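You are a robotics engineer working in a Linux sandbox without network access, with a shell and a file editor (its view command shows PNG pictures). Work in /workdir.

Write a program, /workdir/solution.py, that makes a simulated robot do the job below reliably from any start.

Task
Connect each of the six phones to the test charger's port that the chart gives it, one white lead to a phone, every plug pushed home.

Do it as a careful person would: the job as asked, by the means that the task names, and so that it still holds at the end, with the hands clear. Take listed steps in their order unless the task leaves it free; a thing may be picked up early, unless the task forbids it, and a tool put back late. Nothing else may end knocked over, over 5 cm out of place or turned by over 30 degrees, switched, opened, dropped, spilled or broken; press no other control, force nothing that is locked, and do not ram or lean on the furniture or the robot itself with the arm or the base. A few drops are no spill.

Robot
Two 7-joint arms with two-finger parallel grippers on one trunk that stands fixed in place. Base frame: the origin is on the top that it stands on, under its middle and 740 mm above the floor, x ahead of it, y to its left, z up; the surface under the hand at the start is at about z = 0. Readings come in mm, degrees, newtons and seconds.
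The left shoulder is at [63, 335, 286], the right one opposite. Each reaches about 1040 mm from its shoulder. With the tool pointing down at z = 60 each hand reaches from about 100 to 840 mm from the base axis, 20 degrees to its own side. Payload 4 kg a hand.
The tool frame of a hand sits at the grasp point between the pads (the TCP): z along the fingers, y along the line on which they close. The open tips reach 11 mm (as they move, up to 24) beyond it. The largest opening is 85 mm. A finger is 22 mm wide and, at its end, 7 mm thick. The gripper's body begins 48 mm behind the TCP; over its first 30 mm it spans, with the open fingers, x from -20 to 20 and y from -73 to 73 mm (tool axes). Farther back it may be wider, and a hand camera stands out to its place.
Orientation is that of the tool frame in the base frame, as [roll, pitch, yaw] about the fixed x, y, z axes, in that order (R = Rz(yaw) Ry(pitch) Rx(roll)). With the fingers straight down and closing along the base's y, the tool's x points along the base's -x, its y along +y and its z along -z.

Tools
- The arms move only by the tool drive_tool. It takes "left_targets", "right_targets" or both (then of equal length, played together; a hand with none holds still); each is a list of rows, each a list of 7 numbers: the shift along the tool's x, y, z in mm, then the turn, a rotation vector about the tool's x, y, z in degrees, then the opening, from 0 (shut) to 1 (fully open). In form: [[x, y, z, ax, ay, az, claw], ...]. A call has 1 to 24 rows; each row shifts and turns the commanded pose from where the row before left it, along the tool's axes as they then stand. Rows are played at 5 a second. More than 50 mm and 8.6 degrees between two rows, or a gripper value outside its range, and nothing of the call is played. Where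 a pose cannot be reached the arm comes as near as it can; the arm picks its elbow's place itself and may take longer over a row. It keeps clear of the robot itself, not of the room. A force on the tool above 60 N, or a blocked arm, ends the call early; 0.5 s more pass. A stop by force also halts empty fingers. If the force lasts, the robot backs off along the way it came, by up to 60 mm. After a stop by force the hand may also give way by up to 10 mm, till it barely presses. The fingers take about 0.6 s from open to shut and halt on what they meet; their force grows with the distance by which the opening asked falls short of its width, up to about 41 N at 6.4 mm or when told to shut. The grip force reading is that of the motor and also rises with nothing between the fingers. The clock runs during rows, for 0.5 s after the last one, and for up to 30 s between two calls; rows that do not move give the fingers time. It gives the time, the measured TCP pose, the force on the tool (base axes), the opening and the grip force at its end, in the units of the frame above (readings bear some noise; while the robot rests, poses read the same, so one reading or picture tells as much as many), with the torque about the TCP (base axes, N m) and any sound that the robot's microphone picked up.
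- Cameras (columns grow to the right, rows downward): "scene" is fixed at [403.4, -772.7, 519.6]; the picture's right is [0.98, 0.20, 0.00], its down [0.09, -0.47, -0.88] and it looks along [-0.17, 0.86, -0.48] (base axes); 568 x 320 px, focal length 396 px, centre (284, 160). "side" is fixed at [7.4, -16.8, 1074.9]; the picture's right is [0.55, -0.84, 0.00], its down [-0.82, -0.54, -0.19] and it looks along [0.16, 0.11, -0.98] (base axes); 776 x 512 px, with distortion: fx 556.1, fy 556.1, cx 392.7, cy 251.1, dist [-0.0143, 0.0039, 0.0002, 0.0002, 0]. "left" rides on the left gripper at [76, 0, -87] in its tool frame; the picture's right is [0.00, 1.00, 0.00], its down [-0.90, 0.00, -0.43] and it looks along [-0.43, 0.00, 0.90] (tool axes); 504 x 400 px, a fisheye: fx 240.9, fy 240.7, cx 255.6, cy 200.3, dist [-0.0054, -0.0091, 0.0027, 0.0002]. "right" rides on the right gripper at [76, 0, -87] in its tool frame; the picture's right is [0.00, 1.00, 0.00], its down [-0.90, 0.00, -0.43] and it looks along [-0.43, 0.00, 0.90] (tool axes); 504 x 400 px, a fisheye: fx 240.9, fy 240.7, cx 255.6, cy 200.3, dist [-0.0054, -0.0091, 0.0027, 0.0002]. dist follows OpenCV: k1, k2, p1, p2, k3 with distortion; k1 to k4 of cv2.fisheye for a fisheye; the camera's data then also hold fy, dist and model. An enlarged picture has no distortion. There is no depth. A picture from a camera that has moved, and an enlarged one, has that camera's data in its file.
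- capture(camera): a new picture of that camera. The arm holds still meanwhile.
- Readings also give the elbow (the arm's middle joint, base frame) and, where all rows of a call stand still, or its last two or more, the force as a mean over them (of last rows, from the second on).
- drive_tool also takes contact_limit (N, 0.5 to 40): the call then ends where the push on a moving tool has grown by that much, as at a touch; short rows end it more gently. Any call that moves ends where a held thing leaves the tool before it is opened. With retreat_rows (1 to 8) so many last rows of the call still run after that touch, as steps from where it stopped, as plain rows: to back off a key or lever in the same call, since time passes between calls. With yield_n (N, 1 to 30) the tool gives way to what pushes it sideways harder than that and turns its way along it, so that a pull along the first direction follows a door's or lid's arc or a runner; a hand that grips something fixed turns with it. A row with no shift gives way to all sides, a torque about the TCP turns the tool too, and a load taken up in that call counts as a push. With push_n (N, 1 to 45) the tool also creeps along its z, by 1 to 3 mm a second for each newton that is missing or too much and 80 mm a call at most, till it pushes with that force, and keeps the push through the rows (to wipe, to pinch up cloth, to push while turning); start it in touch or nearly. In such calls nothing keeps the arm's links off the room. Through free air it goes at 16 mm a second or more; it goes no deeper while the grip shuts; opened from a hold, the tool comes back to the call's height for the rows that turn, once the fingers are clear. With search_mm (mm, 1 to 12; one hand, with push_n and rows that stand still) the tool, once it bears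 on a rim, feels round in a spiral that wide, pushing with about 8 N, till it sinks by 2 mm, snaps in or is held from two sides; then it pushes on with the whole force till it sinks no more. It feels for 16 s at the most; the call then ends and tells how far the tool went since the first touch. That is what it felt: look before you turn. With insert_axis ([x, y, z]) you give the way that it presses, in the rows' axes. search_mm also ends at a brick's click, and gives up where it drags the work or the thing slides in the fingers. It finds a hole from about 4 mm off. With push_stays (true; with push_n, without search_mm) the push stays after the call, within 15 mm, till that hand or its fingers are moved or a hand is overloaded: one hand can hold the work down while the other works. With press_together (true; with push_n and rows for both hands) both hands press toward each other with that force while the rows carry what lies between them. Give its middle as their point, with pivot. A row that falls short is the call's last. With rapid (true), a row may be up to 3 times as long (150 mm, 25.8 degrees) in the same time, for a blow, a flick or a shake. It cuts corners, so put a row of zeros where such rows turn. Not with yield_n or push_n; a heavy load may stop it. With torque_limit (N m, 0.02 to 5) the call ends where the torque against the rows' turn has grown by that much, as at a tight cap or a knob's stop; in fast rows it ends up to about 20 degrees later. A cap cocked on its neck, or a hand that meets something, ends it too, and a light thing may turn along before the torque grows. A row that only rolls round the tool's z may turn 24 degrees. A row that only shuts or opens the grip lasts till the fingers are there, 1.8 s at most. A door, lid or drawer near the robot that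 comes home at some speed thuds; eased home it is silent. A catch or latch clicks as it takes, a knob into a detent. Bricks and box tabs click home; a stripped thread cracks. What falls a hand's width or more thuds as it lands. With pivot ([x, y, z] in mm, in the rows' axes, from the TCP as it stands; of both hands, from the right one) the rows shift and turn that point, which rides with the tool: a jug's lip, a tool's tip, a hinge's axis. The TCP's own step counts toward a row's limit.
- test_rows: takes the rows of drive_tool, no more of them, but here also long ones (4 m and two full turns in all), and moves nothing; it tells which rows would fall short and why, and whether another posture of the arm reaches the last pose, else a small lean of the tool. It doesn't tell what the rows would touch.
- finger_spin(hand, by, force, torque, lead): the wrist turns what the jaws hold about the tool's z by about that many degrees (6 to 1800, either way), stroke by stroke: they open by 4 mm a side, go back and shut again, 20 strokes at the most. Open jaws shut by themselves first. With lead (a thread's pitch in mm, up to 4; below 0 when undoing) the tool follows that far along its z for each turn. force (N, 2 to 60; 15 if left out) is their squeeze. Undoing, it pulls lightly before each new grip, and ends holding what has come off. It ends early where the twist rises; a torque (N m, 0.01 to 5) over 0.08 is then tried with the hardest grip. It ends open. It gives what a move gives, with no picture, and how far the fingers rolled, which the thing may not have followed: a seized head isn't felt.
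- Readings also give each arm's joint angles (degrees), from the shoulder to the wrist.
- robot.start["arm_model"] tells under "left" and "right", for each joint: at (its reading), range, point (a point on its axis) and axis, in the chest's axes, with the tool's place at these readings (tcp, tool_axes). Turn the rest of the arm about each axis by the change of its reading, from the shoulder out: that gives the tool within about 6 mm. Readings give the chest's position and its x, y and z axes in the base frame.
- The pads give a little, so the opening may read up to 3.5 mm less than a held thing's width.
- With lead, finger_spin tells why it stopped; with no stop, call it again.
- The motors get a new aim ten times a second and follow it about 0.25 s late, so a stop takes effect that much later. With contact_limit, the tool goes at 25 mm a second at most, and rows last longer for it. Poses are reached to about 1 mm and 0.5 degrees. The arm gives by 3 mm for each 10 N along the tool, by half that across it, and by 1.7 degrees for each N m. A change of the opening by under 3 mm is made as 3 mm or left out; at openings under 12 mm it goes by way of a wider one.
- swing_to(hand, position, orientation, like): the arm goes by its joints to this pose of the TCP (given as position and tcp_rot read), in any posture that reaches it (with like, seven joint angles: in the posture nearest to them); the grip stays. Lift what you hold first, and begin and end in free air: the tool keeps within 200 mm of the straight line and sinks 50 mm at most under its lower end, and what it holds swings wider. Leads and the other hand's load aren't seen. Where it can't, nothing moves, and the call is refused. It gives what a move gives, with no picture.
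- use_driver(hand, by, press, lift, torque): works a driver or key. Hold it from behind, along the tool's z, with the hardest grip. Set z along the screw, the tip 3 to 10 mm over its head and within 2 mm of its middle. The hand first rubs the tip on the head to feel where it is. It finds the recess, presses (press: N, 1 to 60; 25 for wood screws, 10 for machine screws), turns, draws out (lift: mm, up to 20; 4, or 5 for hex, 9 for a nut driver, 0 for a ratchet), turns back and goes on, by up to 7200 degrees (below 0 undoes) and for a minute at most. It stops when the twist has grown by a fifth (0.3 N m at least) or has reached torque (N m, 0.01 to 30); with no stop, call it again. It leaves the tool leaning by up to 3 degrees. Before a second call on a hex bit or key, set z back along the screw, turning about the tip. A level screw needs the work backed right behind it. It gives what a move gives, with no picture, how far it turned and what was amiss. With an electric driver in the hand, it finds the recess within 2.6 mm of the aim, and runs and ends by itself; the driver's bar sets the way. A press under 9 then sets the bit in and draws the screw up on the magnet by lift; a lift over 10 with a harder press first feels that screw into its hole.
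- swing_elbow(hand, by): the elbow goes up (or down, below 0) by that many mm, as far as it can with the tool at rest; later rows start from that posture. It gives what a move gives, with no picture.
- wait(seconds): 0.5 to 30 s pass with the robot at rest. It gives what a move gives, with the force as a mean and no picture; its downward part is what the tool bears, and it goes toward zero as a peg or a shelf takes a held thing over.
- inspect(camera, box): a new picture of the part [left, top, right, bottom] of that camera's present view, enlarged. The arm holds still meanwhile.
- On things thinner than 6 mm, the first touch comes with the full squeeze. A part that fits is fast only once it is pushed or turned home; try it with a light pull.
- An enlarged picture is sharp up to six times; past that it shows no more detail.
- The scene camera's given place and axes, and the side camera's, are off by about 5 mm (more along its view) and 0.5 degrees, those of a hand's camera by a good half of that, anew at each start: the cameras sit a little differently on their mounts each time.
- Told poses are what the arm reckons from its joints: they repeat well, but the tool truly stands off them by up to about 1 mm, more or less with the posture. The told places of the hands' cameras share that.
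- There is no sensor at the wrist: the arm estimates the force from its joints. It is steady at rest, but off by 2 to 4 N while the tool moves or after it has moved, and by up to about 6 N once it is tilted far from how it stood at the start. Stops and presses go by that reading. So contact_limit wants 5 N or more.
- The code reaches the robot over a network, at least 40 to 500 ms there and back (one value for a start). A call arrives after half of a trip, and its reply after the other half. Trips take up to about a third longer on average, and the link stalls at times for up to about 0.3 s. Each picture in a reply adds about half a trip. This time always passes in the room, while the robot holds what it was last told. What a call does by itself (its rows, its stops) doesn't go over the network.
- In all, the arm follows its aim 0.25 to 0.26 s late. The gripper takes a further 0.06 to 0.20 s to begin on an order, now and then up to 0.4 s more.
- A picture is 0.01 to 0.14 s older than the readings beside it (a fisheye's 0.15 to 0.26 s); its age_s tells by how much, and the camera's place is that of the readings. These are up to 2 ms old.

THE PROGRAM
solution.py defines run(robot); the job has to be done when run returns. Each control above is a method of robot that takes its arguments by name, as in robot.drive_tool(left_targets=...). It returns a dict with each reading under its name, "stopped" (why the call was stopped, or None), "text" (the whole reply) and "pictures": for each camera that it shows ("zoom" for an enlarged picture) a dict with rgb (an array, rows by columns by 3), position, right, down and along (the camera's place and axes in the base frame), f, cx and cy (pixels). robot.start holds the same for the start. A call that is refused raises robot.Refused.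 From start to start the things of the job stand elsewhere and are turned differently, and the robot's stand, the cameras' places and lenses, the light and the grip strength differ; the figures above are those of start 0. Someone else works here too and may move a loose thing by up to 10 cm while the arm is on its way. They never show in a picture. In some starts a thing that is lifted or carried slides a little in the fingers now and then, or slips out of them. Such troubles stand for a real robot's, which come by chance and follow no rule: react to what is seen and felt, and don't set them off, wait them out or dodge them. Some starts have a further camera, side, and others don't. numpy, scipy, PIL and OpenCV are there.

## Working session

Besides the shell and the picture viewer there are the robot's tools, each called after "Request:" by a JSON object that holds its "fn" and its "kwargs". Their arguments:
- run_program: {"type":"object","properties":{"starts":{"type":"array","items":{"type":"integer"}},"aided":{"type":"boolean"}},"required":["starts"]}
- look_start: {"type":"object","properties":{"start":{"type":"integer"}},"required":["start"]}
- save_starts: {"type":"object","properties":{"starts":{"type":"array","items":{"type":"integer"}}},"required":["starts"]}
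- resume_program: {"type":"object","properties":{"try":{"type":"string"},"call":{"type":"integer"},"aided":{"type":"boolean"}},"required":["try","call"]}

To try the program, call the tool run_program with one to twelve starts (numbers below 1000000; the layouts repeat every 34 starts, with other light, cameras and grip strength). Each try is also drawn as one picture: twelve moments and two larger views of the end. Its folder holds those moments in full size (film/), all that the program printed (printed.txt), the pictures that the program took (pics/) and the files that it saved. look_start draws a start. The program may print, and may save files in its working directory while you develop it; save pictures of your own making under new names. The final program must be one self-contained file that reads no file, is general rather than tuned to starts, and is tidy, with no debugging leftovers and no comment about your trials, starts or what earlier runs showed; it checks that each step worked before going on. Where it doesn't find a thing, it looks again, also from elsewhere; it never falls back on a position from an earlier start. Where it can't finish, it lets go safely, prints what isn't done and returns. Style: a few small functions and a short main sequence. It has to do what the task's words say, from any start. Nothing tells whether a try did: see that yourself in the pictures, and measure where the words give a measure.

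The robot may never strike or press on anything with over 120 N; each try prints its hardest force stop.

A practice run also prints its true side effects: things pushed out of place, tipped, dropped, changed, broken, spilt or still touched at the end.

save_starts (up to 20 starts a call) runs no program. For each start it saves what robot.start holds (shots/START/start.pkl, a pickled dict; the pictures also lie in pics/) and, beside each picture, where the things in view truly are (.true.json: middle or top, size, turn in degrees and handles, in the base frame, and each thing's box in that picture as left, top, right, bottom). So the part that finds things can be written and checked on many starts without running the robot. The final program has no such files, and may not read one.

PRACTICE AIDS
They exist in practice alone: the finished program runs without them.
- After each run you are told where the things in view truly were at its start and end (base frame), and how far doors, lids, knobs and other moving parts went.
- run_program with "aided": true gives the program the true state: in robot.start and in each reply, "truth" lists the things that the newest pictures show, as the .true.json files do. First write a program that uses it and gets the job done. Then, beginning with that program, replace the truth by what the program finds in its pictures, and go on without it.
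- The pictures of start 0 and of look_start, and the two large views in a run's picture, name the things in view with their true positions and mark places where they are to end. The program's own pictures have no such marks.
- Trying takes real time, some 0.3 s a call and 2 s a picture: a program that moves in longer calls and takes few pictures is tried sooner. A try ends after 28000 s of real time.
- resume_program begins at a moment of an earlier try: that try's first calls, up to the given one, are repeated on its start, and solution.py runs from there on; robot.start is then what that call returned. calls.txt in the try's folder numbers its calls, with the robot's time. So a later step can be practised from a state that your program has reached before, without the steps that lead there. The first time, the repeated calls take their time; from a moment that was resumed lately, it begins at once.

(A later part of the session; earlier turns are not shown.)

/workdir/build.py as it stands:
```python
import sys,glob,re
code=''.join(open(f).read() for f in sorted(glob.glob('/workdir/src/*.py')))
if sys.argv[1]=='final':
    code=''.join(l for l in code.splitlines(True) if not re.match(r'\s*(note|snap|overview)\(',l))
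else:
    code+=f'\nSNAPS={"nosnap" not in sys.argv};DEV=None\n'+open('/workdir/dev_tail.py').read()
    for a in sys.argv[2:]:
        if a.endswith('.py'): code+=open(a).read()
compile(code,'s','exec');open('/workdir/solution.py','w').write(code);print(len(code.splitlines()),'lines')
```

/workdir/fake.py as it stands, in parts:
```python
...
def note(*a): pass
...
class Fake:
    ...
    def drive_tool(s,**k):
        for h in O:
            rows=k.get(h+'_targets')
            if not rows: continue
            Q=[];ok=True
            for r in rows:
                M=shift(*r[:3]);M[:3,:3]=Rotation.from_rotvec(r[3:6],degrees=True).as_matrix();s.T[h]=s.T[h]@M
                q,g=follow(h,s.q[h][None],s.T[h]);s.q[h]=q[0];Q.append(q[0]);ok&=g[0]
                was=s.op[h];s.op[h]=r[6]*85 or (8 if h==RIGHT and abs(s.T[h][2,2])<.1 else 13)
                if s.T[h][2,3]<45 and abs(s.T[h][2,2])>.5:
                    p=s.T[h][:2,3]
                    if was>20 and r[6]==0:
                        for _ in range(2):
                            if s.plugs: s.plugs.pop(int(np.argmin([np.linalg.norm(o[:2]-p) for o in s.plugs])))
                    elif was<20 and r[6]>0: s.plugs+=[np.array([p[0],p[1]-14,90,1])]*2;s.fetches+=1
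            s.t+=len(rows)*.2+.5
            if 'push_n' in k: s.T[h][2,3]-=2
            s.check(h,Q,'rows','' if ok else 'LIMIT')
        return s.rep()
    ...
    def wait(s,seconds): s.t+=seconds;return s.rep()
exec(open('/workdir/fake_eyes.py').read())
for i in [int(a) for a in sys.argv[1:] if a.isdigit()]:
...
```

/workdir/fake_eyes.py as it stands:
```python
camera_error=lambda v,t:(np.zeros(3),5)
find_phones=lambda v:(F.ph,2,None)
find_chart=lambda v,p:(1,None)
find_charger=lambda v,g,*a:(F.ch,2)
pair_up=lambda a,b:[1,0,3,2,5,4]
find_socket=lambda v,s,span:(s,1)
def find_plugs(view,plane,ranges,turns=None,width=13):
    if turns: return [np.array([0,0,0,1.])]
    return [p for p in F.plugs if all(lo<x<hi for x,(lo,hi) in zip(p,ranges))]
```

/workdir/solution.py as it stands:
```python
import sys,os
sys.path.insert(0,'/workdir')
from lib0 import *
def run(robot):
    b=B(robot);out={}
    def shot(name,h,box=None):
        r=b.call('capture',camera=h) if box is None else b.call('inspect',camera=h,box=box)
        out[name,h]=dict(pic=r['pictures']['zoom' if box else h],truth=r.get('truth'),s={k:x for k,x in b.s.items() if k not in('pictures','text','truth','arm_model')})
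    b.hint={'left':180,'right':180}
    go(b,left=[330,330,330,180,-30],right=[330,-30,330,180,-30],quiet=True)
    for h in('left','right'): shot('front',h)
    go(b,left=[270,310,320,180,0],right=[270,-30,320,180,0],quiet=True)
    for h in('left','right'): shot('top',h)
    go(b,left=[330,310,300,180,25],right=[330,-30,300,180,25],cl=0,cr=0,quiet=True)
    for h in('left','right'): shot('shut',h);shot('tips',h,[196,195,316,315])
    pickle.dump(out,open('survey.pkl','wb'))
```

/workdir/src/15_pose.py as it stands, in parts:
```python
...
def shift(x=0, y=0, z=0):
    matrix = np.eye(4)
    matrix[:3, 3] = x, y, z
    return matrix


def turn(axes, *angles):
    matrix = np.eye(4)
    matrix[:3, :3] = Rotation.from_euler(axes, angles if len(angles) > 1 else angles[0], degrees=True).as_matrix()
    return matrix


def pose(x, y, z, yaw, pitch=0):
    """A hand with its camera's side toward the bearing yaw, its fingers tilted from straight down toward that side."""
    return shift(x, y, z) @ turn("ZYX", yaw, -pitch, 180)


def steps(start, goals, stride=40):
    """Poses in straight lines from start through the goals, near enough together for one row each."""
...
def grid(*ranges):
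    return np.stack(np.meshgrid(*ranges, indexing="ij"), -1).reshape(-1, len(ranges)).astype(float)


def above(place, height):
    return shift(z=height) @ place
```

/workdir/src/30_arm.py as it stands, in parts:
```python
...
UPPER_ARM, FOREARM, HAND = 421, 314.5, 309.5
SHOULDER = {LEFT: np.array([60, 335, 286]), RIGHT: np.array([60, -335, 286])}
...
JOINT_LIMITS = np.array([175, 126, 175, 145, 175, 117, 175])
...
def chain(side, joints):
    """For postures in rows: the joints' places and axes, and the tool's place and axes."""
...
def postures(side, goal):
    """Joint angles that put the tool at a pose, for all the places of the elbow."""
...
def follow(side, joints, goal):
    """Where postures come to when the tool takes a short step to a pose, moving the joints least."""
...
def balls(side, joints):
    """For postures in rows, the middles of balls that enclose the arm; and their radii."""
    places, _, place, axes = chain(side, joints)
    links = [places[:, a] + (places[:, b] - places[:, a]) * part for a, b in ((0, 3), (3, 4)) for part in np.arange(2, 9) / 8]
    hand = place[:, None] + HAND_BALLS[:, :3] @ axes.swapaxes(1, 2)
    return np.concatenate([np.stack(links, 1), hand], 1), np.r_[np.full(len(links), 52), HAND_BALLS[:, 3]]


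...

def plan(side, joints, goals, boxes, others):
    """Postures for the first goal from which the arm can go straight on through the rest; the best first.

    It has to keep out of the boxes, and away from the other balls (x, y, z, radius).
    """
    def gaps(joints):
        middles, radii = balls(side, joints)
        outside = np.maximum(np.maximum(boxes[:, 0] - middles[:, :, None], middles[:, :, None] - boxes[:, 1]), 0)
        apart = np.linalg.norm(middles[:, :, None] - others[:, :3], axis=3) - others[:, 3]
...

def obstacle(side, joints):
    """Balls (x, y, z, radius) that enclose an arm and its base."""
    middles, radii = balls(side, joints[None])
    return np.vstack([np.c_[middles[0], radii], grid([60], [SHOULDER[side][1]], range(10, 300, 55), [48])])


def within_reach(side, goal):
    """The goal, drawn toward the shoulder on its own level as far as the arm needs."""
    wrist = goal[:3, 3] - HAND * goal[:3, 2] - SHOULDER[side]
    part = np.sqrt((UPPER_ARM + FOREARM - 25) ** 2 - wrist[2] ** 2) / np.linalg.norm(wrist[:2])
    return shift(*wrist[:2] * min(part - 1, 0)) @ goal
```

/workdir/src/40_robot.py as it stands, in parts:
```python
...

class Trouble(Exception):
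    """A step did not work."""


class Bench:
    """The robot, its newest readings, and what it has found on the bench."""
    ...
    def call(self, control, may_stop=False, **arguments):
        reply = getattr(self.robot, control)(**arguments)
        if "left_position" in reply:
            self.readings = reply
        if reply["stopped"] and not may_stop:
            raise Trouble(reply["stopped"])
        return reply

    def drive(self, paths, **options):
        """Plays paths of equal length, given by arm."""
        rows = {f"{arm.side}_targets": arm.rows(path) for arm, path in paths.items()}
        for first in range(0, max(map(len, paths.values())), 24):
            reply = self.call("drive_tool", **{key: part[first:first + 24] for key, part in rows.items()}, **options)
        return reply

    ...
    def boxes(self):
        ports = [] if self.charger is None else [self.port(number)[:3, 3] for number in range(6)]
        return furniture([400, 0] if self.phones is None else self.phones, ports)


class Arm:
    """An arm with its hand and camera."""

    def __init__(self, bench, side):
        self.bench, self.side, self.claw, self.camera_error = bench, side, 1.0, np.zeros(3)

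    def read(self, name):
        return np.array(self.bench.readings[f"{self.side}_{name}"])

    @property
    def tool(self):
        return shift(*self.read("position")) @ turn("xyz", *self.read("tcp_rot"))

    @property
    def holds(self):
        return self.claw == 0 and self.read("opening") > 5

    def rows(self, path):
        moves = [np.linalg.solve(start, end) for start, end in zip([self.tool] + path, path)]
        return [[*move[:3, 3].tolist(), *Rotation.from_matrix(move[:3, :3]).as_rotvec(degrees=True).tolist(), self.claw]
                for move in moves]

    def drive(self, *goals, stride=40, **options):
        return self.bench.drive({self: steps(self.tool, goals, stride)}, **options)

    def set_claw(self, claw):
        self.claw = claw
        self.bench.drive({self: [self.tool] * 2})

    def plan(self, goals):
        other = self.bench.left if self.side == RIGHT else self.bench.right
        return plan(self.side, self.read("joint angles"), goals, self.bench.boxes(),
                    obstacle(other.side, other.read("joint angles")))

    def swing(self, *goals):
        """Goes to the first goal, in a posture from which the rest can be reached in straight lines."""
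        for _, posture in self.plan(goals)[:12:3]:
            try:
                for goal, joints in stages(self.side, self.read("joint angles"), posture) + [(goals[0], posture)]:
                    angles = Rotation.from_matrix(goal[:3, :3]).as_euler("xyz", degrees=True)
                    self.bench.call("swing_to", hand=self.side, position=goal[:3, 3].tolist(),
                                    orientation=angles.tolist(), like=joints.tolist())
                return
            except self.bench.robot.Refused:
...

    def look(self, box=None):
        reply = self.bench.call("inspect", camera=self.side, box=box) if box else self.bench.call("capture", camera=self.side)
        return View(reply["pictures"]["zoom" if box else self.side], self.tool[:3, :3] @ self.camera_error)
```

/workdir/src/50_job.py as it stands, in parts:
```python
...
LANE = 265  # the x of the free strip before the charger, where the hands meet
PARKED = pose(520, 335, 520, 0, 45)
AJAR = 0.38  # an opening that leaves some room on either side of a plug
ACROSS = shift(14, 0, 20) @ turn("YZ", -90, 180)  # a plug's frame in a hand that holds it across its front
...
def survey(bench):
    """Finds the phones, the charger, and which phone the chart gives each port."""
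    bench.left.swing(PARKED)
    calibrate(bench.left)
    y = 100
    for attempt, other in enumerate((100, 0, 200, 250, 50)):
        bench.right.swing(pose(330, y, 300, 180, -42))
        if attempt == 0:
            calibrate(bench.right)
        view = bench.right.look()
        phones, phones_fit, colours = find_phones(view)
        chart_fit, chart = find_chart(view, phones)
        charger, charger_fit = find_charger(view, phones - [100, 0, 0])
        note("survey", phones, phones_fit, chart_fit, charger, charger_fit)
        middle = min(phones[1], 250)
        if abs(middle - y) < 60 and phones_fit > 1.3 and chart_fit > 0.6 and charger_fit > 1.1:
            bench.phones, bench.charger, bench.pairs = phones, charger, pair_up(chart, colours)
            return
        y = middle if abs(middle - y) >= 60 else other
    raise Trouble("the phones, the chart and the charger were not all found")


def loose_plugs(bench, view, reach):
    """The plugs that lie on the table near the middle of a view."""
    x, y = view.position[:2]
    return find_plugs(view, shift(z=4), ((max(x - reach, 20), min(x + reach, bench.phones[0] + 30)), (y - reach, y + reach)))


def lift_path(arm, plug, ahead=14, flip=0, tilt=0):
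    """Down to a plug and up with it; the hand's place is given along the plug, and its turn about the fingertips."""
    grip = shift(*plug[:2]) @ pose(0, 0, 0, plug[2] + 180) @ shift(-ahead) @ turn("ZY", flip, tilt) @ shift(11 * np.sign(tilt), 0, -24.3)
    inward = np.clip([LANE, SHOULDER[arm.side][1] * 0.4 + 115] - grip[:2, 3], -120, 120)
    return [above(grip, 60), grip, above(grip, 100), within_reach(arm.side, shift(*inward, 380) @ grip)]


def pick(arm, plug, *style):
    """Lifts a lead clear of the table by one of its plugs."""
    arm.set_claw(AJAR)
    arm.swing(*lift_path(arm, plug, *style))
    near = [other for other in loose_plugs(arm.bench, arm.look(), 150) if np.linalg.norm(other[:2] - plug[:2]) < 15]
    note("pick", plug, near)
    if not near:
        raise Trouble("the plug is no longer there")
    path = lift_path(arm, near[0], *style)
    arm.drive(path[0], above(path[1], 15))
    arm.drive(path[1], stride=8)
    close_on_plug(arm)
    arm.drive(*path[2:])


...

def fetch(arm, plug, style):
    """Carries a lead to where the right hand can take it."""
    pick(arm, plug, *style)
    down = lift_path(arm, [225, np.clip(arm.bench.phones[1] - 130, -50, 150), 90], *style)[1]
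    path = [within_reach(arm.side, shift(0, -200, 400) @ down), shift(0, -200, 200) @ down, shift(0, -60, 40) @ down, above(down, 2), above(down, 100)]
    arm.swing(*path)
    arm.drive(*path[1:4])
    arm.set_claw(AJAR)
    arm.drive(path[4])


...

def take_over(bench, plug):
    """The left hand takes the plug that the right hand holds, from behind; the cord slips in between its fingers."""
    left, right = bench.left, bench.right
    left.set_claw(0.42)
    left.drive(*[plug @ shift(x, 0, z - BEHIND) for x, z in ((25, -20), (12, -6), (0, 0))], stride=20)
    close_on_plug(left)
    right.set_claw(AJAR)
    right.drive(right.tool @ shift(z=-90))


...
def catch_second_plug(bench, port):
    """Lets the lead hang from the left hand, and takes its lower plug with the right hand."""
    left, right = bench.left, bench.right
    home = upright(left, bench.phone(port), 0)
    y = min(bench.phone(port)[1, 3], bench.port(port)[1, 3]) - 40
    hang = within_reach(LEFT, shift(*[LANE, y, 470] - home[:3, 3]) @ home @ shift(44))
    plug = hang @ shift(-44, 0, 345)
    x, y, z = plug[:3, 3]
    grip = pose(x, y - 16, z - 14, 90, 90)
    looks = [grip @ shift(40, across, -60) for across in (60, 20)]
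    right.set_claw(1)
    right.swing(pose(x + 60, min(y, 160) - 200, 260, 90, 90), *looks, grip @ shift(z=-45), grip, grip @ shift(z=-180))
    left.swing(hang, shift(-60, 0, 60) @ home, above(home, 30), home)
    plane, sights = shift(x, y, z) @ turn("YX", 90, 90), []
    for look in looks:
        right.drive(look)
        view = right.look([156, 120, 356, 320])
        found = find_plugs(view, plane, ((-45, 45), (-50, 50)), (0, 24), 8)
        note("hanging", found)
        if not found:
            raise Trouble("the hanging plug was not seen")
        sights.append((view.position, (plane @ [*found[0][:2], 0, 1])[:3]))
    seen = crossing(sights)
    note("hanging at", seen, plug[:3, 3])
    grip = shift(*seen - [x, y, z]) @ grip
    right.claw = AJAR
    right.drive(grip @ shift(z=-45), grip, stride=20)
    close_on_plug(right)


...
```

```bash
cd /workdir
python3 build.py dev; (timeout 570 python3 fake.py $(seq 0 16) > v/f1.txt 2>&1 & timeout 570 python3 fake.py $(seq 17 33) > v/f2.txt 2>&1; wait); cat v/f1.txt v/f2.txt | cut -c1-150 | grep -v "no lead" | head -50
```

```text
722 lines
   0 TROUBLE the left arm has no way to [ 305. -114.  470.] ['connect', 'catch_second_plug', 'swing'] [array([ 307.,  239., -124.]), array([ 342.,  21
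  1 catch_second_plug r swing room 13 (box5 ball24 at15) arm 390  [ 556. -158.  197.] [-13.  32. -12. 132.  56. -47.  27.]
   1 TROUBLE the left arm has no way to [280. 291. 260.] ['connect', 'take_lead', 'swing'] [array([380., 334., -97.]), array([422., 329., -96.])]
  2 catch_second_plug r swing room -2 (box5 ball24 at15) arm 472  [ 568. -256.  197.] [-38.  34. -26. 128.  72. -38.  17.]
   2 TROUBLE the left arm has no way to [309. -85. 470.] ['connect', 'catch_second_plug', 'swing'] [array([ 222.,  149., -102.]), array([264., 145., -
  3 take_lead r swing room 14 (box7 ball21 at9) arm 146  [545. 235. 216.] [ 41.  65. -48.  92. -42. -88.   2.]
  3 take_lead r swing room 8 (box7 ball24 at18) arm 175  [458. 191. 175.] [ 42.  61. -62.  79. -84. -90.  -7.]
  3 take_lead r swing room 12 (box7 ball24 at0) arm 113  [230. 204. 220.] [  43.   56.  -77.   67. -126.  -92.  -16.]
  3 take_lead r swing room 6 (box7 ball21 at10) arm 212  [535. 215. 219.] [  35.   72.  -56.   99.  -25. -100.    3.]
  3 take_lead r swing room 9 (box7 ball24 at19) arm 165  [462. 194. 178.] [  39.   70.  -77.   83.  -66. -103.  -10.]
  3 take_lead r swing room 11 (box7 ball24 at0) arm 113  [230. 204. 220.] [  42.   68.  -99.   67. -107. -106.  -23.]
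   4 TROUBLE the left arm has no way to [ 296. -119.  470.] ['connect', 'catch_second_plug', 'swing'] []
  5 catch_second_plug r swing room -12 (box5 ball24 at7) arm 315  [325. -99. 260.] [-41.  53. -34. 139. 107. -62.  -2.]
   5 TROUBLE the left arm has no way to [ 307. -113.  470.] ['connect', 'catch_second_plug', 'swing'] []
  6 catch_second_plug r swing room 9 (box4 ball25 at17) arm 412  [ 544. -182.  178.] [-27.  34. -26. 132.  60. -36.  24.]
   6 TROUBLE the left arm has no way to [ 306. -113.  470.] ['connect', 'catch_second_plug', 'swing'] [array([401., 261., -65.])]
  7 catch_second_plug r swing room 5 (box5 ball24 at13) arm 466  [ 560. -245.  188.] [-40.  35. -31. 129.  72. -34.  16.]
  7 catch_second_plug r swing room 6 (box5 ball24 at18) arm 469  [ 585. -285.  216.] [-34.  32. -17. 126.  75. -46.  18.]
  7 take_lead/pick r swing room 13 (box7 ball22 at19) arm 360  [ 387. -192.   84.] [ 62.  39.  56. 121. 133. -46. 112.]
   7 TROUBLE the left arm has no way to [309. -78. 470.] ['connect', 'catch_second_plug', 'swing'] [array([ 117.,   92., -116.]), array([ 154.,   74.,
  8 catch_second_plug r swing room 6 (box5 ball24 at10) arm 450  [ 552. -226.  181.] [-37.  35. -31. 130.  68. -33.  18.]
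  8 catch_second_plug r swing room 15 (box4 ball25 at0) arm 341  [ 325. -132.  260.] [-43.  51. -29. 137. 114. -68.  -5.]
  8 catch_second_plug r swing room 6 (box5 ball24 at15) arm 479  [ 568. -264.  196.] [-42.  35. -31. 127.  75. -35.  14.]
   8 TROUBLE the left arm has no way to [309. -88. 470.] ['connect', 'catch_second_plug', 'swing'] [array([127., 173., -95.]), array([169., 169., -95.
  9 catch_second_plug r swing room 3 (box5 ball24 at12) arm 460  [ 558. -239.  185.] [-39.  35. -31. 129.  71. -34.  17.]
   9 TROUBLE the left arm has no way to [309. -68. 470.] ['connect', 'catch_second_plug', 'swing'] [array([ 215.,   84., -113.]), array([ 253.,   66.,
   10 TROUBLE the left arm has no way to [280. 284. 260.] ['connect', 'take_lead', 'swing'] [array([130., -10.,  80.]), array([89., -4., 80.])]
  11 pass_first_plug l swing room 120 (box2 ball6 at19) arm 4  [265. 185. 548.] [ 42. -14.  27.  80. -23. 104.  68.]
  11 take_lead/pick r swing room 15 (box7 ball22 at19) arm 152  [384.  78.  84.] [  54.   43.    4.   88.   -4.   50. -147.]
  12 survey l swing room 13 (box1 ball6 at0) arm 246  [495. 262. 296.] [ 14.  19.  -2.  86.   9.  76. 120.]
  12 catch_second_plug r swing room 7 (box5 ball24 at10) arm 450  [ 553. -226.  181.] [-37.  35. -31. 130.  68. -33.  18.]
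   12 TROUBLE the left arm has no way to [309. -87. 470.] ['connect', 'catch_second_plug', 'swing'] [array([ 385.,  220., -105.]), array([ 426.,  210.
  13 take_lead r swing room 160 (box3 ball24 at12) arm 3  [527. 235. 466.] [ 35.  29. -35.  65.  43.  45.  23.]
  13 take_lead r swing room 97 (box10 ball5 at19) arm 4  [230. 260. 220.] [71. 47. -9. 51.  7. 82. 12.]
  13 take_lead l swing room 127 (box2 ball6 at0) arm 4  [280. 382. 260.] [  3.  -8.  13. 123.   2.  65.   9.]
  14 catch_second_plug r swing room 8 (box4 ball25 at17) arm 404  [ 542. -171.  178.] [-25.  34. -26. 132.  58. -36.  25.]
  14 catch_second_plug r swing room 7 (box5 ball24 at15) arm 432  [ 562. -209.  194.] [-24.  32. -17. 131.  64. -44.  24.]
   14 TROUBLE the left arm has no way to [ 307. -113.  470.] ['connect', 'catch_second_plug', 'swing'] []
   15 TROUBLE the left arm has no way to [280. 194. 260.] ['connect', 'take_lead', 'swing'] [array([ 116., -160.,   98.]), array([ 159., -163.,   97.]
  16 catch_second_plug r swing room 11 (box5 ball24 at9) arm 401  [ 547. -169.  185.] [-21.  33. -22. 132.  58. -40.  26.]
  16 catch_second_plug r swing room 9 (box5 ball24 at15) arm 432  [ 565. -210.  198.] [-20.  32. -12. 131.  64. -47.  25.]
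   16 TROUBLE the left arm has no way to [280. 236. 260.] ['connect', 'take_lead', 'swing'] [array([ 120., -127.,   93.]), array([ 162., -125.,   93.]
  17 catch_second_plug r swing room -11 (box5 ball24 at7) arm 317  [ 325. -102.  260.] [-41.  53. -34. 139. 108. -62.  -2.]
  17 catch_second_plug r swing room -4 (box5 ball24 at19) arm 459  [ 557. -237.  185.] [-39.  35. -31. 129.  70. -34.  17.]
  17 catch_second_plug r swing room -5 (box5 ball24 at0) arm 351  [ 325. -144.  260.] [-45.  51. -29. 136. 117. -69.  -7.]
   17 TROUBLE the left arm has no way to [ 309. -112.  470.] ['connect', 'catch_second_plug', 'swing'] []
  18 catch_second_plug r swing room -12 (box5 ball24 at5) arm 302  [325. -83. 260.] [-37.  53. -34. 140. 103. -62.   1.]
   18 TROUBLE the left arm has no way to [ 307. -113.  470.] ['connect', 'catch_second_plug', 'swing'] []
  19 catch_second_plug r swing room 8 (box5 ball24 at7) arm 386  [ 325. -186.  260.] [-56.  53. -35. 133. 127. -68. -16.]
   19 TROUBLE the left arm has no way to [309. -70. 470.] ['connect', 'catch_second_plug', 'swing'] [array([308., 161., -78.]), array([344., 173., -76
```

```bash
cd /workdir; python3 - <<'E'
s=open('src/30_arm.py').read()
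a=s.index("def plan(");b=s.index("def obstacle(")
s=s[:a]+'''class Planner:
    """Finds ways for an arm that keep it out of boxes, and away from the other arm's balls (x, y, z, radius)."""

    def __init__(self, side, joints, boxes, others):
        self.side, self.joints, self.boxes, self.others = side, joints, boxes, others

    def gaps(self, joints):
        middles, radii = balls(self.side, joints)
        outside = np.maximum(self.boxes[:, 0] - middles[:, :, None], middles[:, :, None] - self.boxes[:, 1])
        apart = np.linalg.norm(middles[:, :, None] - self.others[:, :3], axis=3) - self.others[:, 3]
        return np.linalg.norm(np.maximum(outside, 0), axis=3).min(2) - radii, apart.min(2) - radii

    def starts(self, goals):
        """Postures for the first goal from which the tool can go straight on through the rest, and their costs."""
        starts = ends = postures(self.side, goals[0])
        costs = np.zeros(len(starts))
        for step in steps(goals[0], goals):
            if not len(starts):
                break
            ends, reached = follow(self.side, ends, step)
            room, arm = self.gaps(ends)
            gaps = np.c_[room, arm[:, :-8]]  # the hands themselves may meet
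            costs = np.maximum(costs, crowding(gaps) + 2 * np.maximum(abs(ends) - JOINT_LIMITS + 25, 0).sum(1))
            starts, ends, costs = (part[reached & (gaps.min(1) > 0)] for part in (starts, ends, costs))
        return starts, costs

    def swing_costs(self, vias, ends):
        """The costs of swings by the joints through one posture to another, for those in rows."""
        here, there = chain(self.side, self.joints[None])[2], chain(self.side, ends)[2]
        costs = 0
        for part in np.linspace(0.05, 0.95, 19):
            between = vias + (self.joints - vias) * max(1 - 2 * part, 0) + (ends - vias) * max(2 * part - 1, 0)
            tools = chain(self.side, between)[2]
            astray = np.linalg.norm(tools - here - (there - here) * part, axis=1)
            sunk = np.maximum(np.minimum(here, there) - tools, 0)[:, 2]
            costs = np.maximum(costs, crowding(np.hstack(self.gaps(between))) + (astray / 40) ** 2 + (sunk / 15) ** 2)
        return costs + (abs(vias - self.joints).max(1) + abs(ends - vias).max(1)) / 5

    def routes(self, goals):
        """Lists of postures to swing through to the first goal, the best first."""
        ends, costs = self.starts(goals)
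        if not len(ends):
            return
        costs += abs(ends[:, 0:6:2]).sum(1) / 4 - chain(self.side, ends)[0][:, 3, 2] / 5
        detours = np.random.default_rng(0).normal(size=(150, 7)) * np.linspace(0, 40, 150)[:, None]
        for end in ends[np.argsort(costs + np.minimum(self.swing_costs((self.joints + ends) / 2, ends), 150))[:12:3]]:
            vias = np.clip((self.joints + end) / 2 + detours, 3 - JOINT_LIMITS, JOINT_LIMITS - 3)
            best = np.argmin(self.swing_costs(vias, end[None]) + 8 * detours.any(1))
            turns = [self.joints, vias[best], end] if best else [self.joints, end]
            yield [stage for leg in zip(turns, turns[1:]) for stage in self.stages(*leg)]

    def stages(self, start, end):
        """Cuts a swing into parts, each of which keeps the tool near a straight line."""
        tools = chain(self.side, np.linspace(start, end, 13))[2]
        astray = np.linalg.norm(tools - np.linspace(tools[0], tools[-1], 13), axis=1).max()
        if astray < 160 and tools[:, 2].min() > tools[[0, -1], 2].min() - 35:
            return [end]
        return self.stages(start, (start + end) / 2) + self.stages((start + end) / 2, end)


def crowding(gaps):
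    return 60 * np.exp(-gaps / 20).sum(1)


'''+s[b:]
open('src/30_arm.py','w').write(s)
s=open('src/40_robot.py').read()
a=s.index("    def plan(self");b=s.index("    def look(")
s=s[:a]+'''    @property
    def other(self):
        return self.bench.left if self.side == RIGHT else self.bench.right

    def planner(self):
        others = obstacle(self.other.side, self.other.read("joint angles"))
        return Planner(self.side, self.read("joint angles"), self.bench.boxes(), others)

    def swing(self, *goals):
        """Goes to the first goal, in a posture from which the rest can be reached in straight lines."""
        for route in self.planner().routes(goals):
            _, _, places, axes = chain(self.side, np.array(route))
            places[-1], axes[-1] = goals[0][:3, 3], goals[0][:3, :3]
            try:
                for place, angles, joints in zip(places, Rotation.from_matrix(axes).as_euler("xyz", degrees=True), route):
                    self.bench.call("swing_to", hand=self.side, position=place.tolist(), orientation=angles.tolist(),
                                    like=joints.tolist())
                return
            except self.bench.robot.Refused:
                continue
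        raise Trouble(f"the {self.side} arm has no way to {goals[0][:3, 3].round()}")

    def park(self):
        if not np.allclose(self.tool, PARKED[self.side], atol=5):
            self.swing(PARKED[self.side])

'''+s[b:]
s=s.replace('''class Trouble(Exception):''','''PARKED = {LEFT: pose(520, 335, 520, 0, 45), RIGHT: pose(420, -335, 420, 0, 20)}


class Trouble(Exception):''')
open('src/40_robot.py','w').write(s)
s=open('src/50_job.py').read()
s=s.replace("PARKED = pose(520, 335, 520, 0, 45)\n","").replace("bench.left.swing(PARKED)","bench.left.park()")
a=s.index("def fetch(");b=s.index("def take_over(")
s=s[:a]+'''def lay_path(arm, style):
    """Lays a hanging lead down where the right hand can take it, with its cord trailing behind the plug."""
    down = lift_path(arm, [225, np.clip(arm.bench.phones[1] - 130, -50, 150), 90], *style)[1]
    high = within_reach(arm.side, shift(0, -150, 390) @ down)
    return [high, shift(0, -200, 200) @ down, shift(0, -60, 40) @ down, above(down, 2), above(down, 100)]


def fetch(arm, plug, style):
    pick(arm, plug, *style)
    path = lay_path(arm, style)
    arm.swing(*path)
    arm.drive(*path[1:-1])
    arm.set_claw(AJAR)
    arm.drive(path[-1])


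def easiest(arm, plugs, styles):
    """The plug and the style of grip that leave the arm most room, or None."""
    planner = arm.planner()
    ways = [(min(planner.starts(lift_path(arm, plug, *style))[1], default=np.inf), plug, style)
            for style in styles for plug in plugs]
    cost, *way = min(ways, key=lambda way: way[0], default=[np.inf])
    return way if cost < np.inf else None


def take_lead(bench):
    """Leaves a lead hanging from the right hand, which holds one plug across its front."""
    left, right, y = bench.left, bench.right, bench.phones[1]
    for arm, spot in ((right, pose(230, y - 190, 220, -90)), (right, pose(230, min(y + 190, 260), 220, 90)),
                      (left, pose(280, y + 190, 260, 0))):
        arm.other.park()
        arm.set_claw(1)
        arm.swing(spot)
        plugs = loose_plugs(bench, arm.look(), 300)
        note("plugs", arm.side, plugs)
        if arm is right and (way := easiest(right, plugs, [()])):
            return pick(right, way[0])
        for carrier in (arm, arm.other) if plugs else ():
            carrier.other.park()
            styles = [style for style in grid([0], [0, 180], [0, 20, -20]) if len(carrier.planner().starts(lay_path(carrier, style))[0])]
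            if way := easiest(carrier, plugs, styles):
                fetch(carrier, *way)
                return take_lead(bench)
    raise Trouble("no lead was found")


'''+s[b:]
s=s.replace('''    hang = within_reach(LEFT, shift(*[LANE, y, 470] - home[:3, 3]) @ home @ shift(44))
    plug = hang @ shift(-44, 0, 345)
    x, y, z = plug[:3, 3]
''','''    x, z, lean = LANE, 125, (SHOULDER[LEFT][1] - y) / 18
    hang = shift(x, y - lean, 470) @ turn("X", -lean) @ shift(*-home[:3, 3]) @ home @ shift(44)
''').replace('note("hanging at", seen, plug[:3, 3])','note("hanging at", seen, seen - [x, y, z], lean)')
open('src/50_job.py','w').write(s)
E
cat > allfake.sh <<'E'
cd /workdir; export OMP_NUM_THREADS=1 OPENBLAS_NUM_THREADS=1
timeout 3000 python3 fake.py $(seq 0 16) $1 > v/f1.txt 2>&1 & timeout 3000 python3 fake.py $(seq 17 33) $1 > v/f2.txt 2>&1; wait
cat v/f1.txt v/f2.txt > v/f.txt
E
time bash allfake.sh -t; grep -v " T " v/f.txt | cut -c1-150 | head -40; grep " T " v/f.txt | awk '{print $1,$(NF-6),$(NF-4),$(NF-2),$NF}' | tr '\n' ';'
```

```text
  3 survey/park l swing room -19 (box2 ball6 at19) arm 257  [217. 372. 307.] [-22. -34. -20. 129.   5.  69. -53.]
  3 survey/park l swing room -13 (box2 ball6 at0) arm 210  [520. 335. 520.] [ -7. -10.  -6.  93.  -2.  52.   2.]
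   3 TROUBLE no lead was found ['connect', 'take_lead'] [array([129., 491., -64.]), array([167., 510., -63.]), array([ 188.,  579., -112.]), array([ 2
   5 TROUBLE no lead was found ['connect', 'take_lead'] []
  6 take_lead/fetch/pick r swing room 4 (box7 ball21 at19) arm 88  [401. 261.  84.] [60. 65. -2. 39.  2. 77. 54.]
  6 take_lead/fetch/pick r rows room 3 (box7 ball21 at2) arm 165  [401. 261.  39.] [60. 67. -2. 41.  2. 72. 54.]
  6 take_lead/fetch/pick r rows room 3 (box7 ball21 at1) arm 209  [401. 261.  24.] [60. 68. -2. 42.  2. 70. 54.]
  6 take_lead/fetch/pick/close_on_plug/set_claw r rows room 3 (box7 ball21 at1) arm 215  [401. 261.  24.] [60. 68. -2. 42.  2. 70. 54.]
  6 take_lead/fetch/pick r rows room 3 (box7 ball21 at0) arm 90  [281. 141. 404.] [ 64.  31.  -3.  47.   1. 102.  49.]
  7 take_lead/pick r swing room 13 (box7 ball22 at19) arm 360  [ 387. -192.   84.] [ 62.  39.  56. 121. 133. -46. 112.]
   10 TROUBLE no lead was found ['connect', 'take_lead'] [array([130., -10.,  80.]), array([89., -4., 80.])]
  11 take_lead/pick r swing room 15 (box7 ball22 at19) arm 205  [384.  78.  84.] [  54.   43.    4.   88.   -4.   50. -147.]
   11 TROUBLE no lead was found ['connect', 'take_lead'] [array([198., 408., -89.]), array([116., 434., -82.]), array([158., 439., -81.]), array([240.
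   12 TROUBLE no lead was found ['connect', 'take_lead'] []
   13 TROUBLE no lead was found ['connect', 'take_lead'] []
   14 TROUBLE no lead was found ['connect', 'take_lead'] []
   15 TROUBLE no lead was found ['connect', 'take_lead'] []
   16 TROUBLE no lead was found ['connect', 'take_lead'] []
   17 TROUBLE no lead was found ['connect', 'take_lead'] []
   18 TROUBLE no lead was found ['connect', 'take_lead'] []
   19 TROUBLE no lead was found ['connect', 'take_lead'] []
   20 TROUBLE no lead was found ['connect', 'take_lead'] []
   21 TROUBLE no lead was found ['connect', 'take_lead'] []
   22 TROUBLE no lead was found ['connect', 'take_lead'] []
   23 TROUBLE no lead was found ['connect', 'take_lead'] []
   24 TROUBLE no lead was found ['connect', 'take_lead'] []
   25 TROUBLE no lead was found ['connect', 'take_lead'] [array([ 92., 501., -73.]), array([132., 513., -73.]), array([ 226.,  487., -113.]), array([ 
   26 TROUBLE no lead was found ['connect', 'take_lead'] []
   27 TROUBLE no lead was found ['connect', 'take_lead'] []
   28 TROUBLE no lead was found ['connect', 'take_lead'] []
   29 TROUBLE no lead was found ['connect', 'take_lead'] []
   30 TROUBLE no lead was found ['connect', 'take_lead'] []
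   31 TROUBLE no lead was found ['connect', 'take_lead'] []
   32 TROUBLE no lead was found ['connect', 'take_lead'] []
   33 TROUBLE no lead was found ['connect', 'take_lead'] []
0 12 616 23 0;1 12 666 26 1;2 12 667 25 1;3 12 376 16 0;4 12 620 24 0;5 10 549 23 0;6 11 664 27 1;7 11 630 24 0;8 12 612 21 0;9 12 659 22 1;10 12 572 24 0;11 12 376 11 0;12 10 545 17 0;13 10 631 23 2;14 10 561 20 0;15 10 602 19 2;16 10 587 18 1;17 10 552 23 0;18 10 550 22 0;19 10 583 23 1;20 10 587 23 1;21 10 559 23 0;22 10 606 26 1;23 10 563 24 0;24 10 549 22 0;25 10 264 12 0;26 10 555 19 0;27 10 553 19 0;28 10 553 20 0;29 10 627 19 2;30 10 612 19 1;31 10 596 19 1;32 10 587 18 1;33 10 564 16 0;
real	6m3.525s
user	10m34.984s
sys	1m5.178s
```

```bash
cd /workdir; cat > tg.py <<'E'
import sys
sys.argv=['x'];exec(open('fake.py').read())
for i,idx in ((3,None),(11,None),(25,None),(10,None)):
    F=Fake(i);b=Bench(F);b.phones,b.charger,b.pairs=F.ph,F.ch,[1,0,3,2,5,4]
    b.left.park();b.right.park()
    P=[p for p in F.plugs if (p[1]>F.ph[1] if i!=10 else p[0]<135)]
    S=grid([0],[0,180],[0,20,-20,35,-35])
    for arm in (b.left,b.right):
        pl=arm.planner()
        print(i,arm.side,'lay        ',[len(pl.starts(lay_path(arm,s))[0]) for s in S])
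        for p in P:
            a=[len(pl.starts(lift_path(arm,p,*s))[0]) for s in S];c=[len(pl.starts(lift_path(arm,p,*s)[1:2])[0]) for s in S]
            if sum(c): print('   ',p[:3],a,c)
E
python3 tg.py | grep -v swing
```

```text
3 left lay         [0, 0, 0, 0, 0, 0, 0, 0, 0, 0]
    [129. 491. -64.] [0, 0, 0, 0, 14, 0, 0, 0, 13, 0] [0, 0, 0, 0, 80, 0, 0, 0, 80, 0]
    [167. 510. -63.] [0, 0, 20, 0, 18, 0, 17, 0, 18, 0] [0, 0, 99, 0, 85, 0, 99, 0, 85, 0]
    [ 188.  579. -112.] [59, 0, 45, 0, 0, 49, 35, 0, 0, 0] [123, 0, 130, 0, 124, 122, 126, 0, 116, 0]
    [ 227.  564. -111.] [60, 0, 49, 0, 12, 52, 39, 0, 12, 0] [113, 0, 116, 0, 124, 112, 114, 0, 120, 0]
    [385. 614. -54.] [65, 64, 65, 0, 68, 65, 65, 0, 68, 0] [109, 109, 106, 0, 98, 109, 106, 0, 98, 0]
    [420. 639. -53.] [0, 0, 76, 0, 74, 0, 0, 0, 74, 0] [0, 0, 118, 0, 102, 0, 0, 0, 102, 0]
3 right lay         [14, 0, 20, 0, 24, 21, 25, 0, 25, 0]
    [129. 491. -64.] [0, 0, 0, 81, 0, 0, 0, 0, 0, 81] [0, 0, 0, 84, 0, 0, 0, 0, 0, 84]
    [167. 510. -63.] [0, 0, 0, 119, 0, 0, 0, 0, 0, 119] [0, 0, 0, 122, 0, 0, 0, 0, 0, 122]
    [ 227.  564. -111.] [0, 0, 0, 0, 0, 0, 0, 0, 0, 0] [0, 0, 0, 98, 0, 0, 0, 0, 0, 98]
11 left lay         [0, 0, 0, 0, 0, 0, 0, 0, 0, 0]
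    [198. 408. -89.] [0, 0, 0, 0, 25, 0, 0, 0, 25, 0] [0, 0, 0, 0, 96, 0, 0, 0, 96, 0]
    [116. 434. -82.] [0, 0, 0, 0, 13, 0, 0, 0, 9, 0] [0, 0, 0, 0, 92, 0, 0, 0, 90, 0]
    [158. 439. -81.] [0, 0, 0, 0, 20, 0, 0, 0, 19, 0] [0, 0, 0, 0, 102, 0, 0, 0, 101, 0]
    [240. 409. -90.] [0, 0, 26, 0, 22, 0, 22, 0, 22, 0] [0, 0, 77, 0, 77, 0, 77, 0, 77, 0]
    [ 368.  518. -109.] [46, 53, 29, 0, 12, 42, 22, 52, 12, 0] [89, 121, 71, 0, 53, 89, 71, 121, 53, 0]
    [ 407.  504. -108.] [0, 0, 0, 30, 0, 0, 0, 0, 0, 0] [0, 0, 0, 94, 0, 0, 0, 0, 0, 0]
11 right lay         [14, 0, 20, 0, 24, 21, 25, 0, 25, 0]
    [198. 408. -89.] [0, 49, 0, 50, 0, 0, 0, 44, 0, 47] [0, 64, 0, 78, 0, 0, 0, 62, 0, 77]
    [158. 439. -81.] [0, 50, 0, 44, 0, 0, 0, 46, 0, 42] [0, 46, 0, 65, 0, 0, 0, 44, 0, 65]
    [240. 409. -90.] [0, 57, 0, 56, 0, 0, 0, 51, 0, 52] [0, 62, 0, 77, 0, 0, 0, 61, 0, 77]
    [ 368.  518. -109.] [0, 0, 0, 46, 0, 0, 0, 0, 0, 0] [0, 0, 0, 78, 0, 0, 0, 0, 0, 0]
    [ 407.  504. -108.] [0, 0, 0, 20, 0, 0, 0, 0, 0, 0] [0, 0, 0, 90, 0, 0, 0, 0, 0, 0]
25 left lay         [0, 0, 0, 0, 0, 0, 0, 0, 0, 0]
    [ 92. 501. -73.] [0, 0, 11, 0, 11, 0, 4, 0, 5, 0] [0, 0, 90, 0, 82, 0, 89, 0, 79, 0]
    [132. 513. -73.] [0, 0, 17, 0, 20, 0, 10, 0, 18, 0] [0, 0, 96, 0, 86, 0, 95, 0, 85, 0]
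    [ 226.  487. -113.] [0, 0, 38, 0, 33, 0, 31, 0, 33, 0] [0, 0, 106, 0, 108, 0, 104, 0, 105, 0]
    [ 264.  470. -113.] [0, 0, 39, 0, 38, 0, 32, 0, 36, 0] [0, 0, 100, 0, 100, 0, 100, 0, 99, 0]
    [301. 597. -90.] [61, 58, 53, 0, 32, 58, 44, 58, 32, 0] [101, 109, 107, 0, 100, 101, 107, 109, 100, 0]
    [343. 596. -90.] [60, 57, 54, 29, 32, 57, 46, 56, 32, 29] [99, 115, 96, 88, 91, 99, 96, 115, 91, 88]
25 right lay         [14, 0, 20, 0, 24, 21, 25, 0, 25, 0]
    [132. 513. -73.] [0, 0, 0, 56, 0, 0, 0, 0, 0, 56] [0, 0, 0, 59, 0, 0, 0, 0, 0, 59]
    [ 226.  487. -113.] [0, 0, 0, 70, 0, 0, 0, 0, 0, 64] [0, 0, 0, 71, 0, 0, 0, 0, 0, 68]
    [ 264.  470. -113.] [0, 0, 0, 70, 0, 0, 0, 0, 0, 64] [0, 92, 0, 73, 0, 0, 0, 87, 0, 71]
10 left lay         [20, 27, 0, 0, 0, 15, 0, 21, 0, 0]
10 right lay         [17, 3, 0, 0, 0, 22, 0, 5, 0, 0]
```

```bash
cd /workdir; python3 - <<'E'
s=open('src/50_job.py').read()
a=s.index("def lift_path(");b=s.index("def pick(")
s=s[:a]+'''def lift_path(arm, plug, ahead=14, flip=0, tilt=0, skew=0):
    """Down to a plug and up with it.  The grip lies ahead of its middle; flip and skew turn the hand, tilt leans it."""
    grip = (shift(*plug[:2]) @ pose(0, 0, 0, plug[2] + 180) @ shift(-ahead) @ turn("ZY", flip + skew, tilt)
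            @ shift(11 * np.sign(tilt), 0, -24.3))
    inward = np.clip([LANE, SHOULDER[arm.side][1] * 0.4 + 115] - grip[:2, 3], -120, 120)
    return [above(grip, 60), grip, above(grip, 100), within_reach(arm.side, shift(*inward, 380) @ grip)]


'''+s[b:]
s=s.replace("np.clip(arm.bench.phones[1] - 130, -50, 150), 90], *style)[1]","np.clip(arm.bench.phones[1] - 130, -50, 40), 90], *style[:3])[1]").replace("[225, np.clip","[235, np.clip")
s=s.replace("default=np.inf), plug, style)","default=np.inf) + np.abs(style[2:]).sum(), plug, style)")
s=s.replace('''            styles = [style for style in grid([0], [0, 180], [0, 20, -20]) if len(carrier.planner().starts(lay_path(carrier, style))[0])]
''','''            styles = [(*style, skew) for style in grid([0], [0, 180], [0, 20, -20, 35, -35])
                      if len(carrier.planner().starts(lay_path(carrier, style))[0]) for skew in (0, 35, -35)]
''')
open('src/50_job.py','w').write(s)
s=open('fake_eyes.py').read()
s=s.replace("    return [p for p in F.plugs","    if not F.plugs: F.plugs=[np.array([235,np.clip(F.ph[1]-130,-50,40),90,1])]*2\n    return [p for p in F.plugs")
open('fake_eyes.py','w').write(s)
s=open('fake.py').read()
s=s.replace("if s.T[h][2,3]<45 and","if s.T[h][2,3]<48 and")
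open('fake.py','w').write(s)
E
export OMP_NUM_THREADS=1; (python3 fake.py 3 11 -t > v/f1.txt & python3 fake.py 25 10 6 -t > v/f2.txt; wait); cat v/f1.txt v/f2.txt | cut -c1-170
```

```text
  3 survey/park l swing room -19 (box2 ball6 at19) arm 257  [217. 372. 307.] [-22. -34. -20. 129.   5.  69. -53.]
  3 survey/park l swing room -13 (box2 ball6 at0) arm 210  [520. 335. 520.] [ -7. -10.  -6.  93.  -2.  52.   2.]
   3 TROUBLE no lead was found ['connect', 'take_lead'] [array([129., 491., -64.]), array([167., 510., -63.])]
3 [468. 394.   0.] [370. 402.  12.] 12 T 696 cpu 40 fetches 2
  11 take_lead/pick r swing room 15 (box7 ball22 at19) arm 205  [384.  78.  84.] [  54.   43.    4.   88.   -4.   50. -147.]
11 [469. 291.  -0.] [357. 306.  -1.] 12 T 778 cpu 37 fetches 3
   25 TROUBLE no lead was found ['connect', 'take_lead'] [array([ 92., 501., -73.]), array([132., 513., -73.]), array([ 226.,  487., -113.]), array([ 264.,  470., -113.])
25 [469. 395.   0.] [368. 396. -15.] 10 T 415 cpu 28 fetches 1
  10 take_lead/fetch/pick r rows room 2 (box9 ball22 at1) arm 258  [130. -10.  24.] [ 65.  35. -17. 128.  30.  20. -62.]
  10 take_lead/fetch/pick/close_on_plug/set_claw r rows room 2 (box9 ball22 at0) arm 258  [130. -10.  24.] [ 65.  35. -17. 128.  30.  20. -62.]
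10 [469.  94.   0.] [388.  78.  -2.] 12 T 652 cpu 29 fetches 1
  6 take_lead/fetch/pick r swing room 4 (box7 ball21 at19) arm 88  [401. 261.  84.] [60. 65. -2. 39.  2. 77. 54.]
  6 take_lead/fetch/pick r rows room 3 (box7 ball21 at2) arm 165  [401. 261.  39.] [60. 67. -2. 41.  2. 72. 54.]
  6 take_lead/fetch/pick r rows room 3 (box7 ball21 at1) arm 209  [401. 261.  24.] [60. 68. -2. 42.  2. 70. 54.]
  6 take_lead/fetch/pick/close_on_plug/set_claw r rows room 3 (box7 ball21 at1) arm 215  [401. 261.  24.] [60. 68. -2. 42.  2. 70. 54.]
  6 take_lead/fetch/pick r rows room 3 (box7 ball21 at0) arm 90  [281. 141. 404.] [ 64.  31.  -3.  47.   1. 102.  49.]
6 [470.  41.   0.] [369.  49.   7.] 11 T 663 cpu 25 fetches 1
```

```bash
cd /workdir; python3 - <<'E'
s=open('src/30_arm.py').read()
a=s.index("def within_reach(")
s=s[:a]+'''def within_reach(side, goal):
    """The goal, with the hand leaning out from the shoulder if it is far away."""
    wrist = goal[:3, 3] - HAND * goal[:3, 2] - SHOULDER[side]
    bearing, lean = np.degrees(np.arctan2(wrist[1], wrist[0])), np.clip((np.linalg.norm(wrist) - 600) / 5, 0, 30)
    return shift(*goal[:3, 3]) @ turn("ZYZ", bearing, -lean, -bearing) @ shift(*-goal[:3, 3]) @ goal
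'''
open('src/30_arm.py','w').write(s)
s=open('src/50_job.py').read()
a=s.index("def lay_path(");b=s.index("def fetch(")
s=s[:a]+'''def lay_path(arm, style):
    """Lays a hanging lead down where the right hand can take it, with its cord trailing behind the plug."""
    down = lift_path(arm, [235, -60, 90], *style[:3])[1]
    return [within_reach(arm.side, shift(0, -200, 390) @ down), shift(0, -50, 40) @ down, above(down, 2), above(down, 100)]


'''+s[b:]
s=s.replace('''    x, z, lean = LANE, 125, (SHOULDER[LEFT][1] - y) / 18
    hang = shift(x, y - lean, 470) @ turn("X", -lean) @ shift(*-home[:3, 3]) @ home @ shift(44)
''','''    x, z = LANE, 125
    hang = within_reach(LEFT, shift(*[x, y, 470] - home[:3, 3]) @ home @ shift(44))
''').replace("seen - [x, y, z], lean)","seen - [x, y, z], hang[:3, 2] * 100)")
open('src/50_job.py','w').write(s)
s=open('fake_eyes.py').read()
s=s.replace("np.clip(F.ph[1]-130,-50,40)","-60")
open('fake_eyes.py','w').write(s)
E
python3 build.py dev; (bash allfake.sh -t > /dev/null 2>&1 &)
```

```text
766 lines
```

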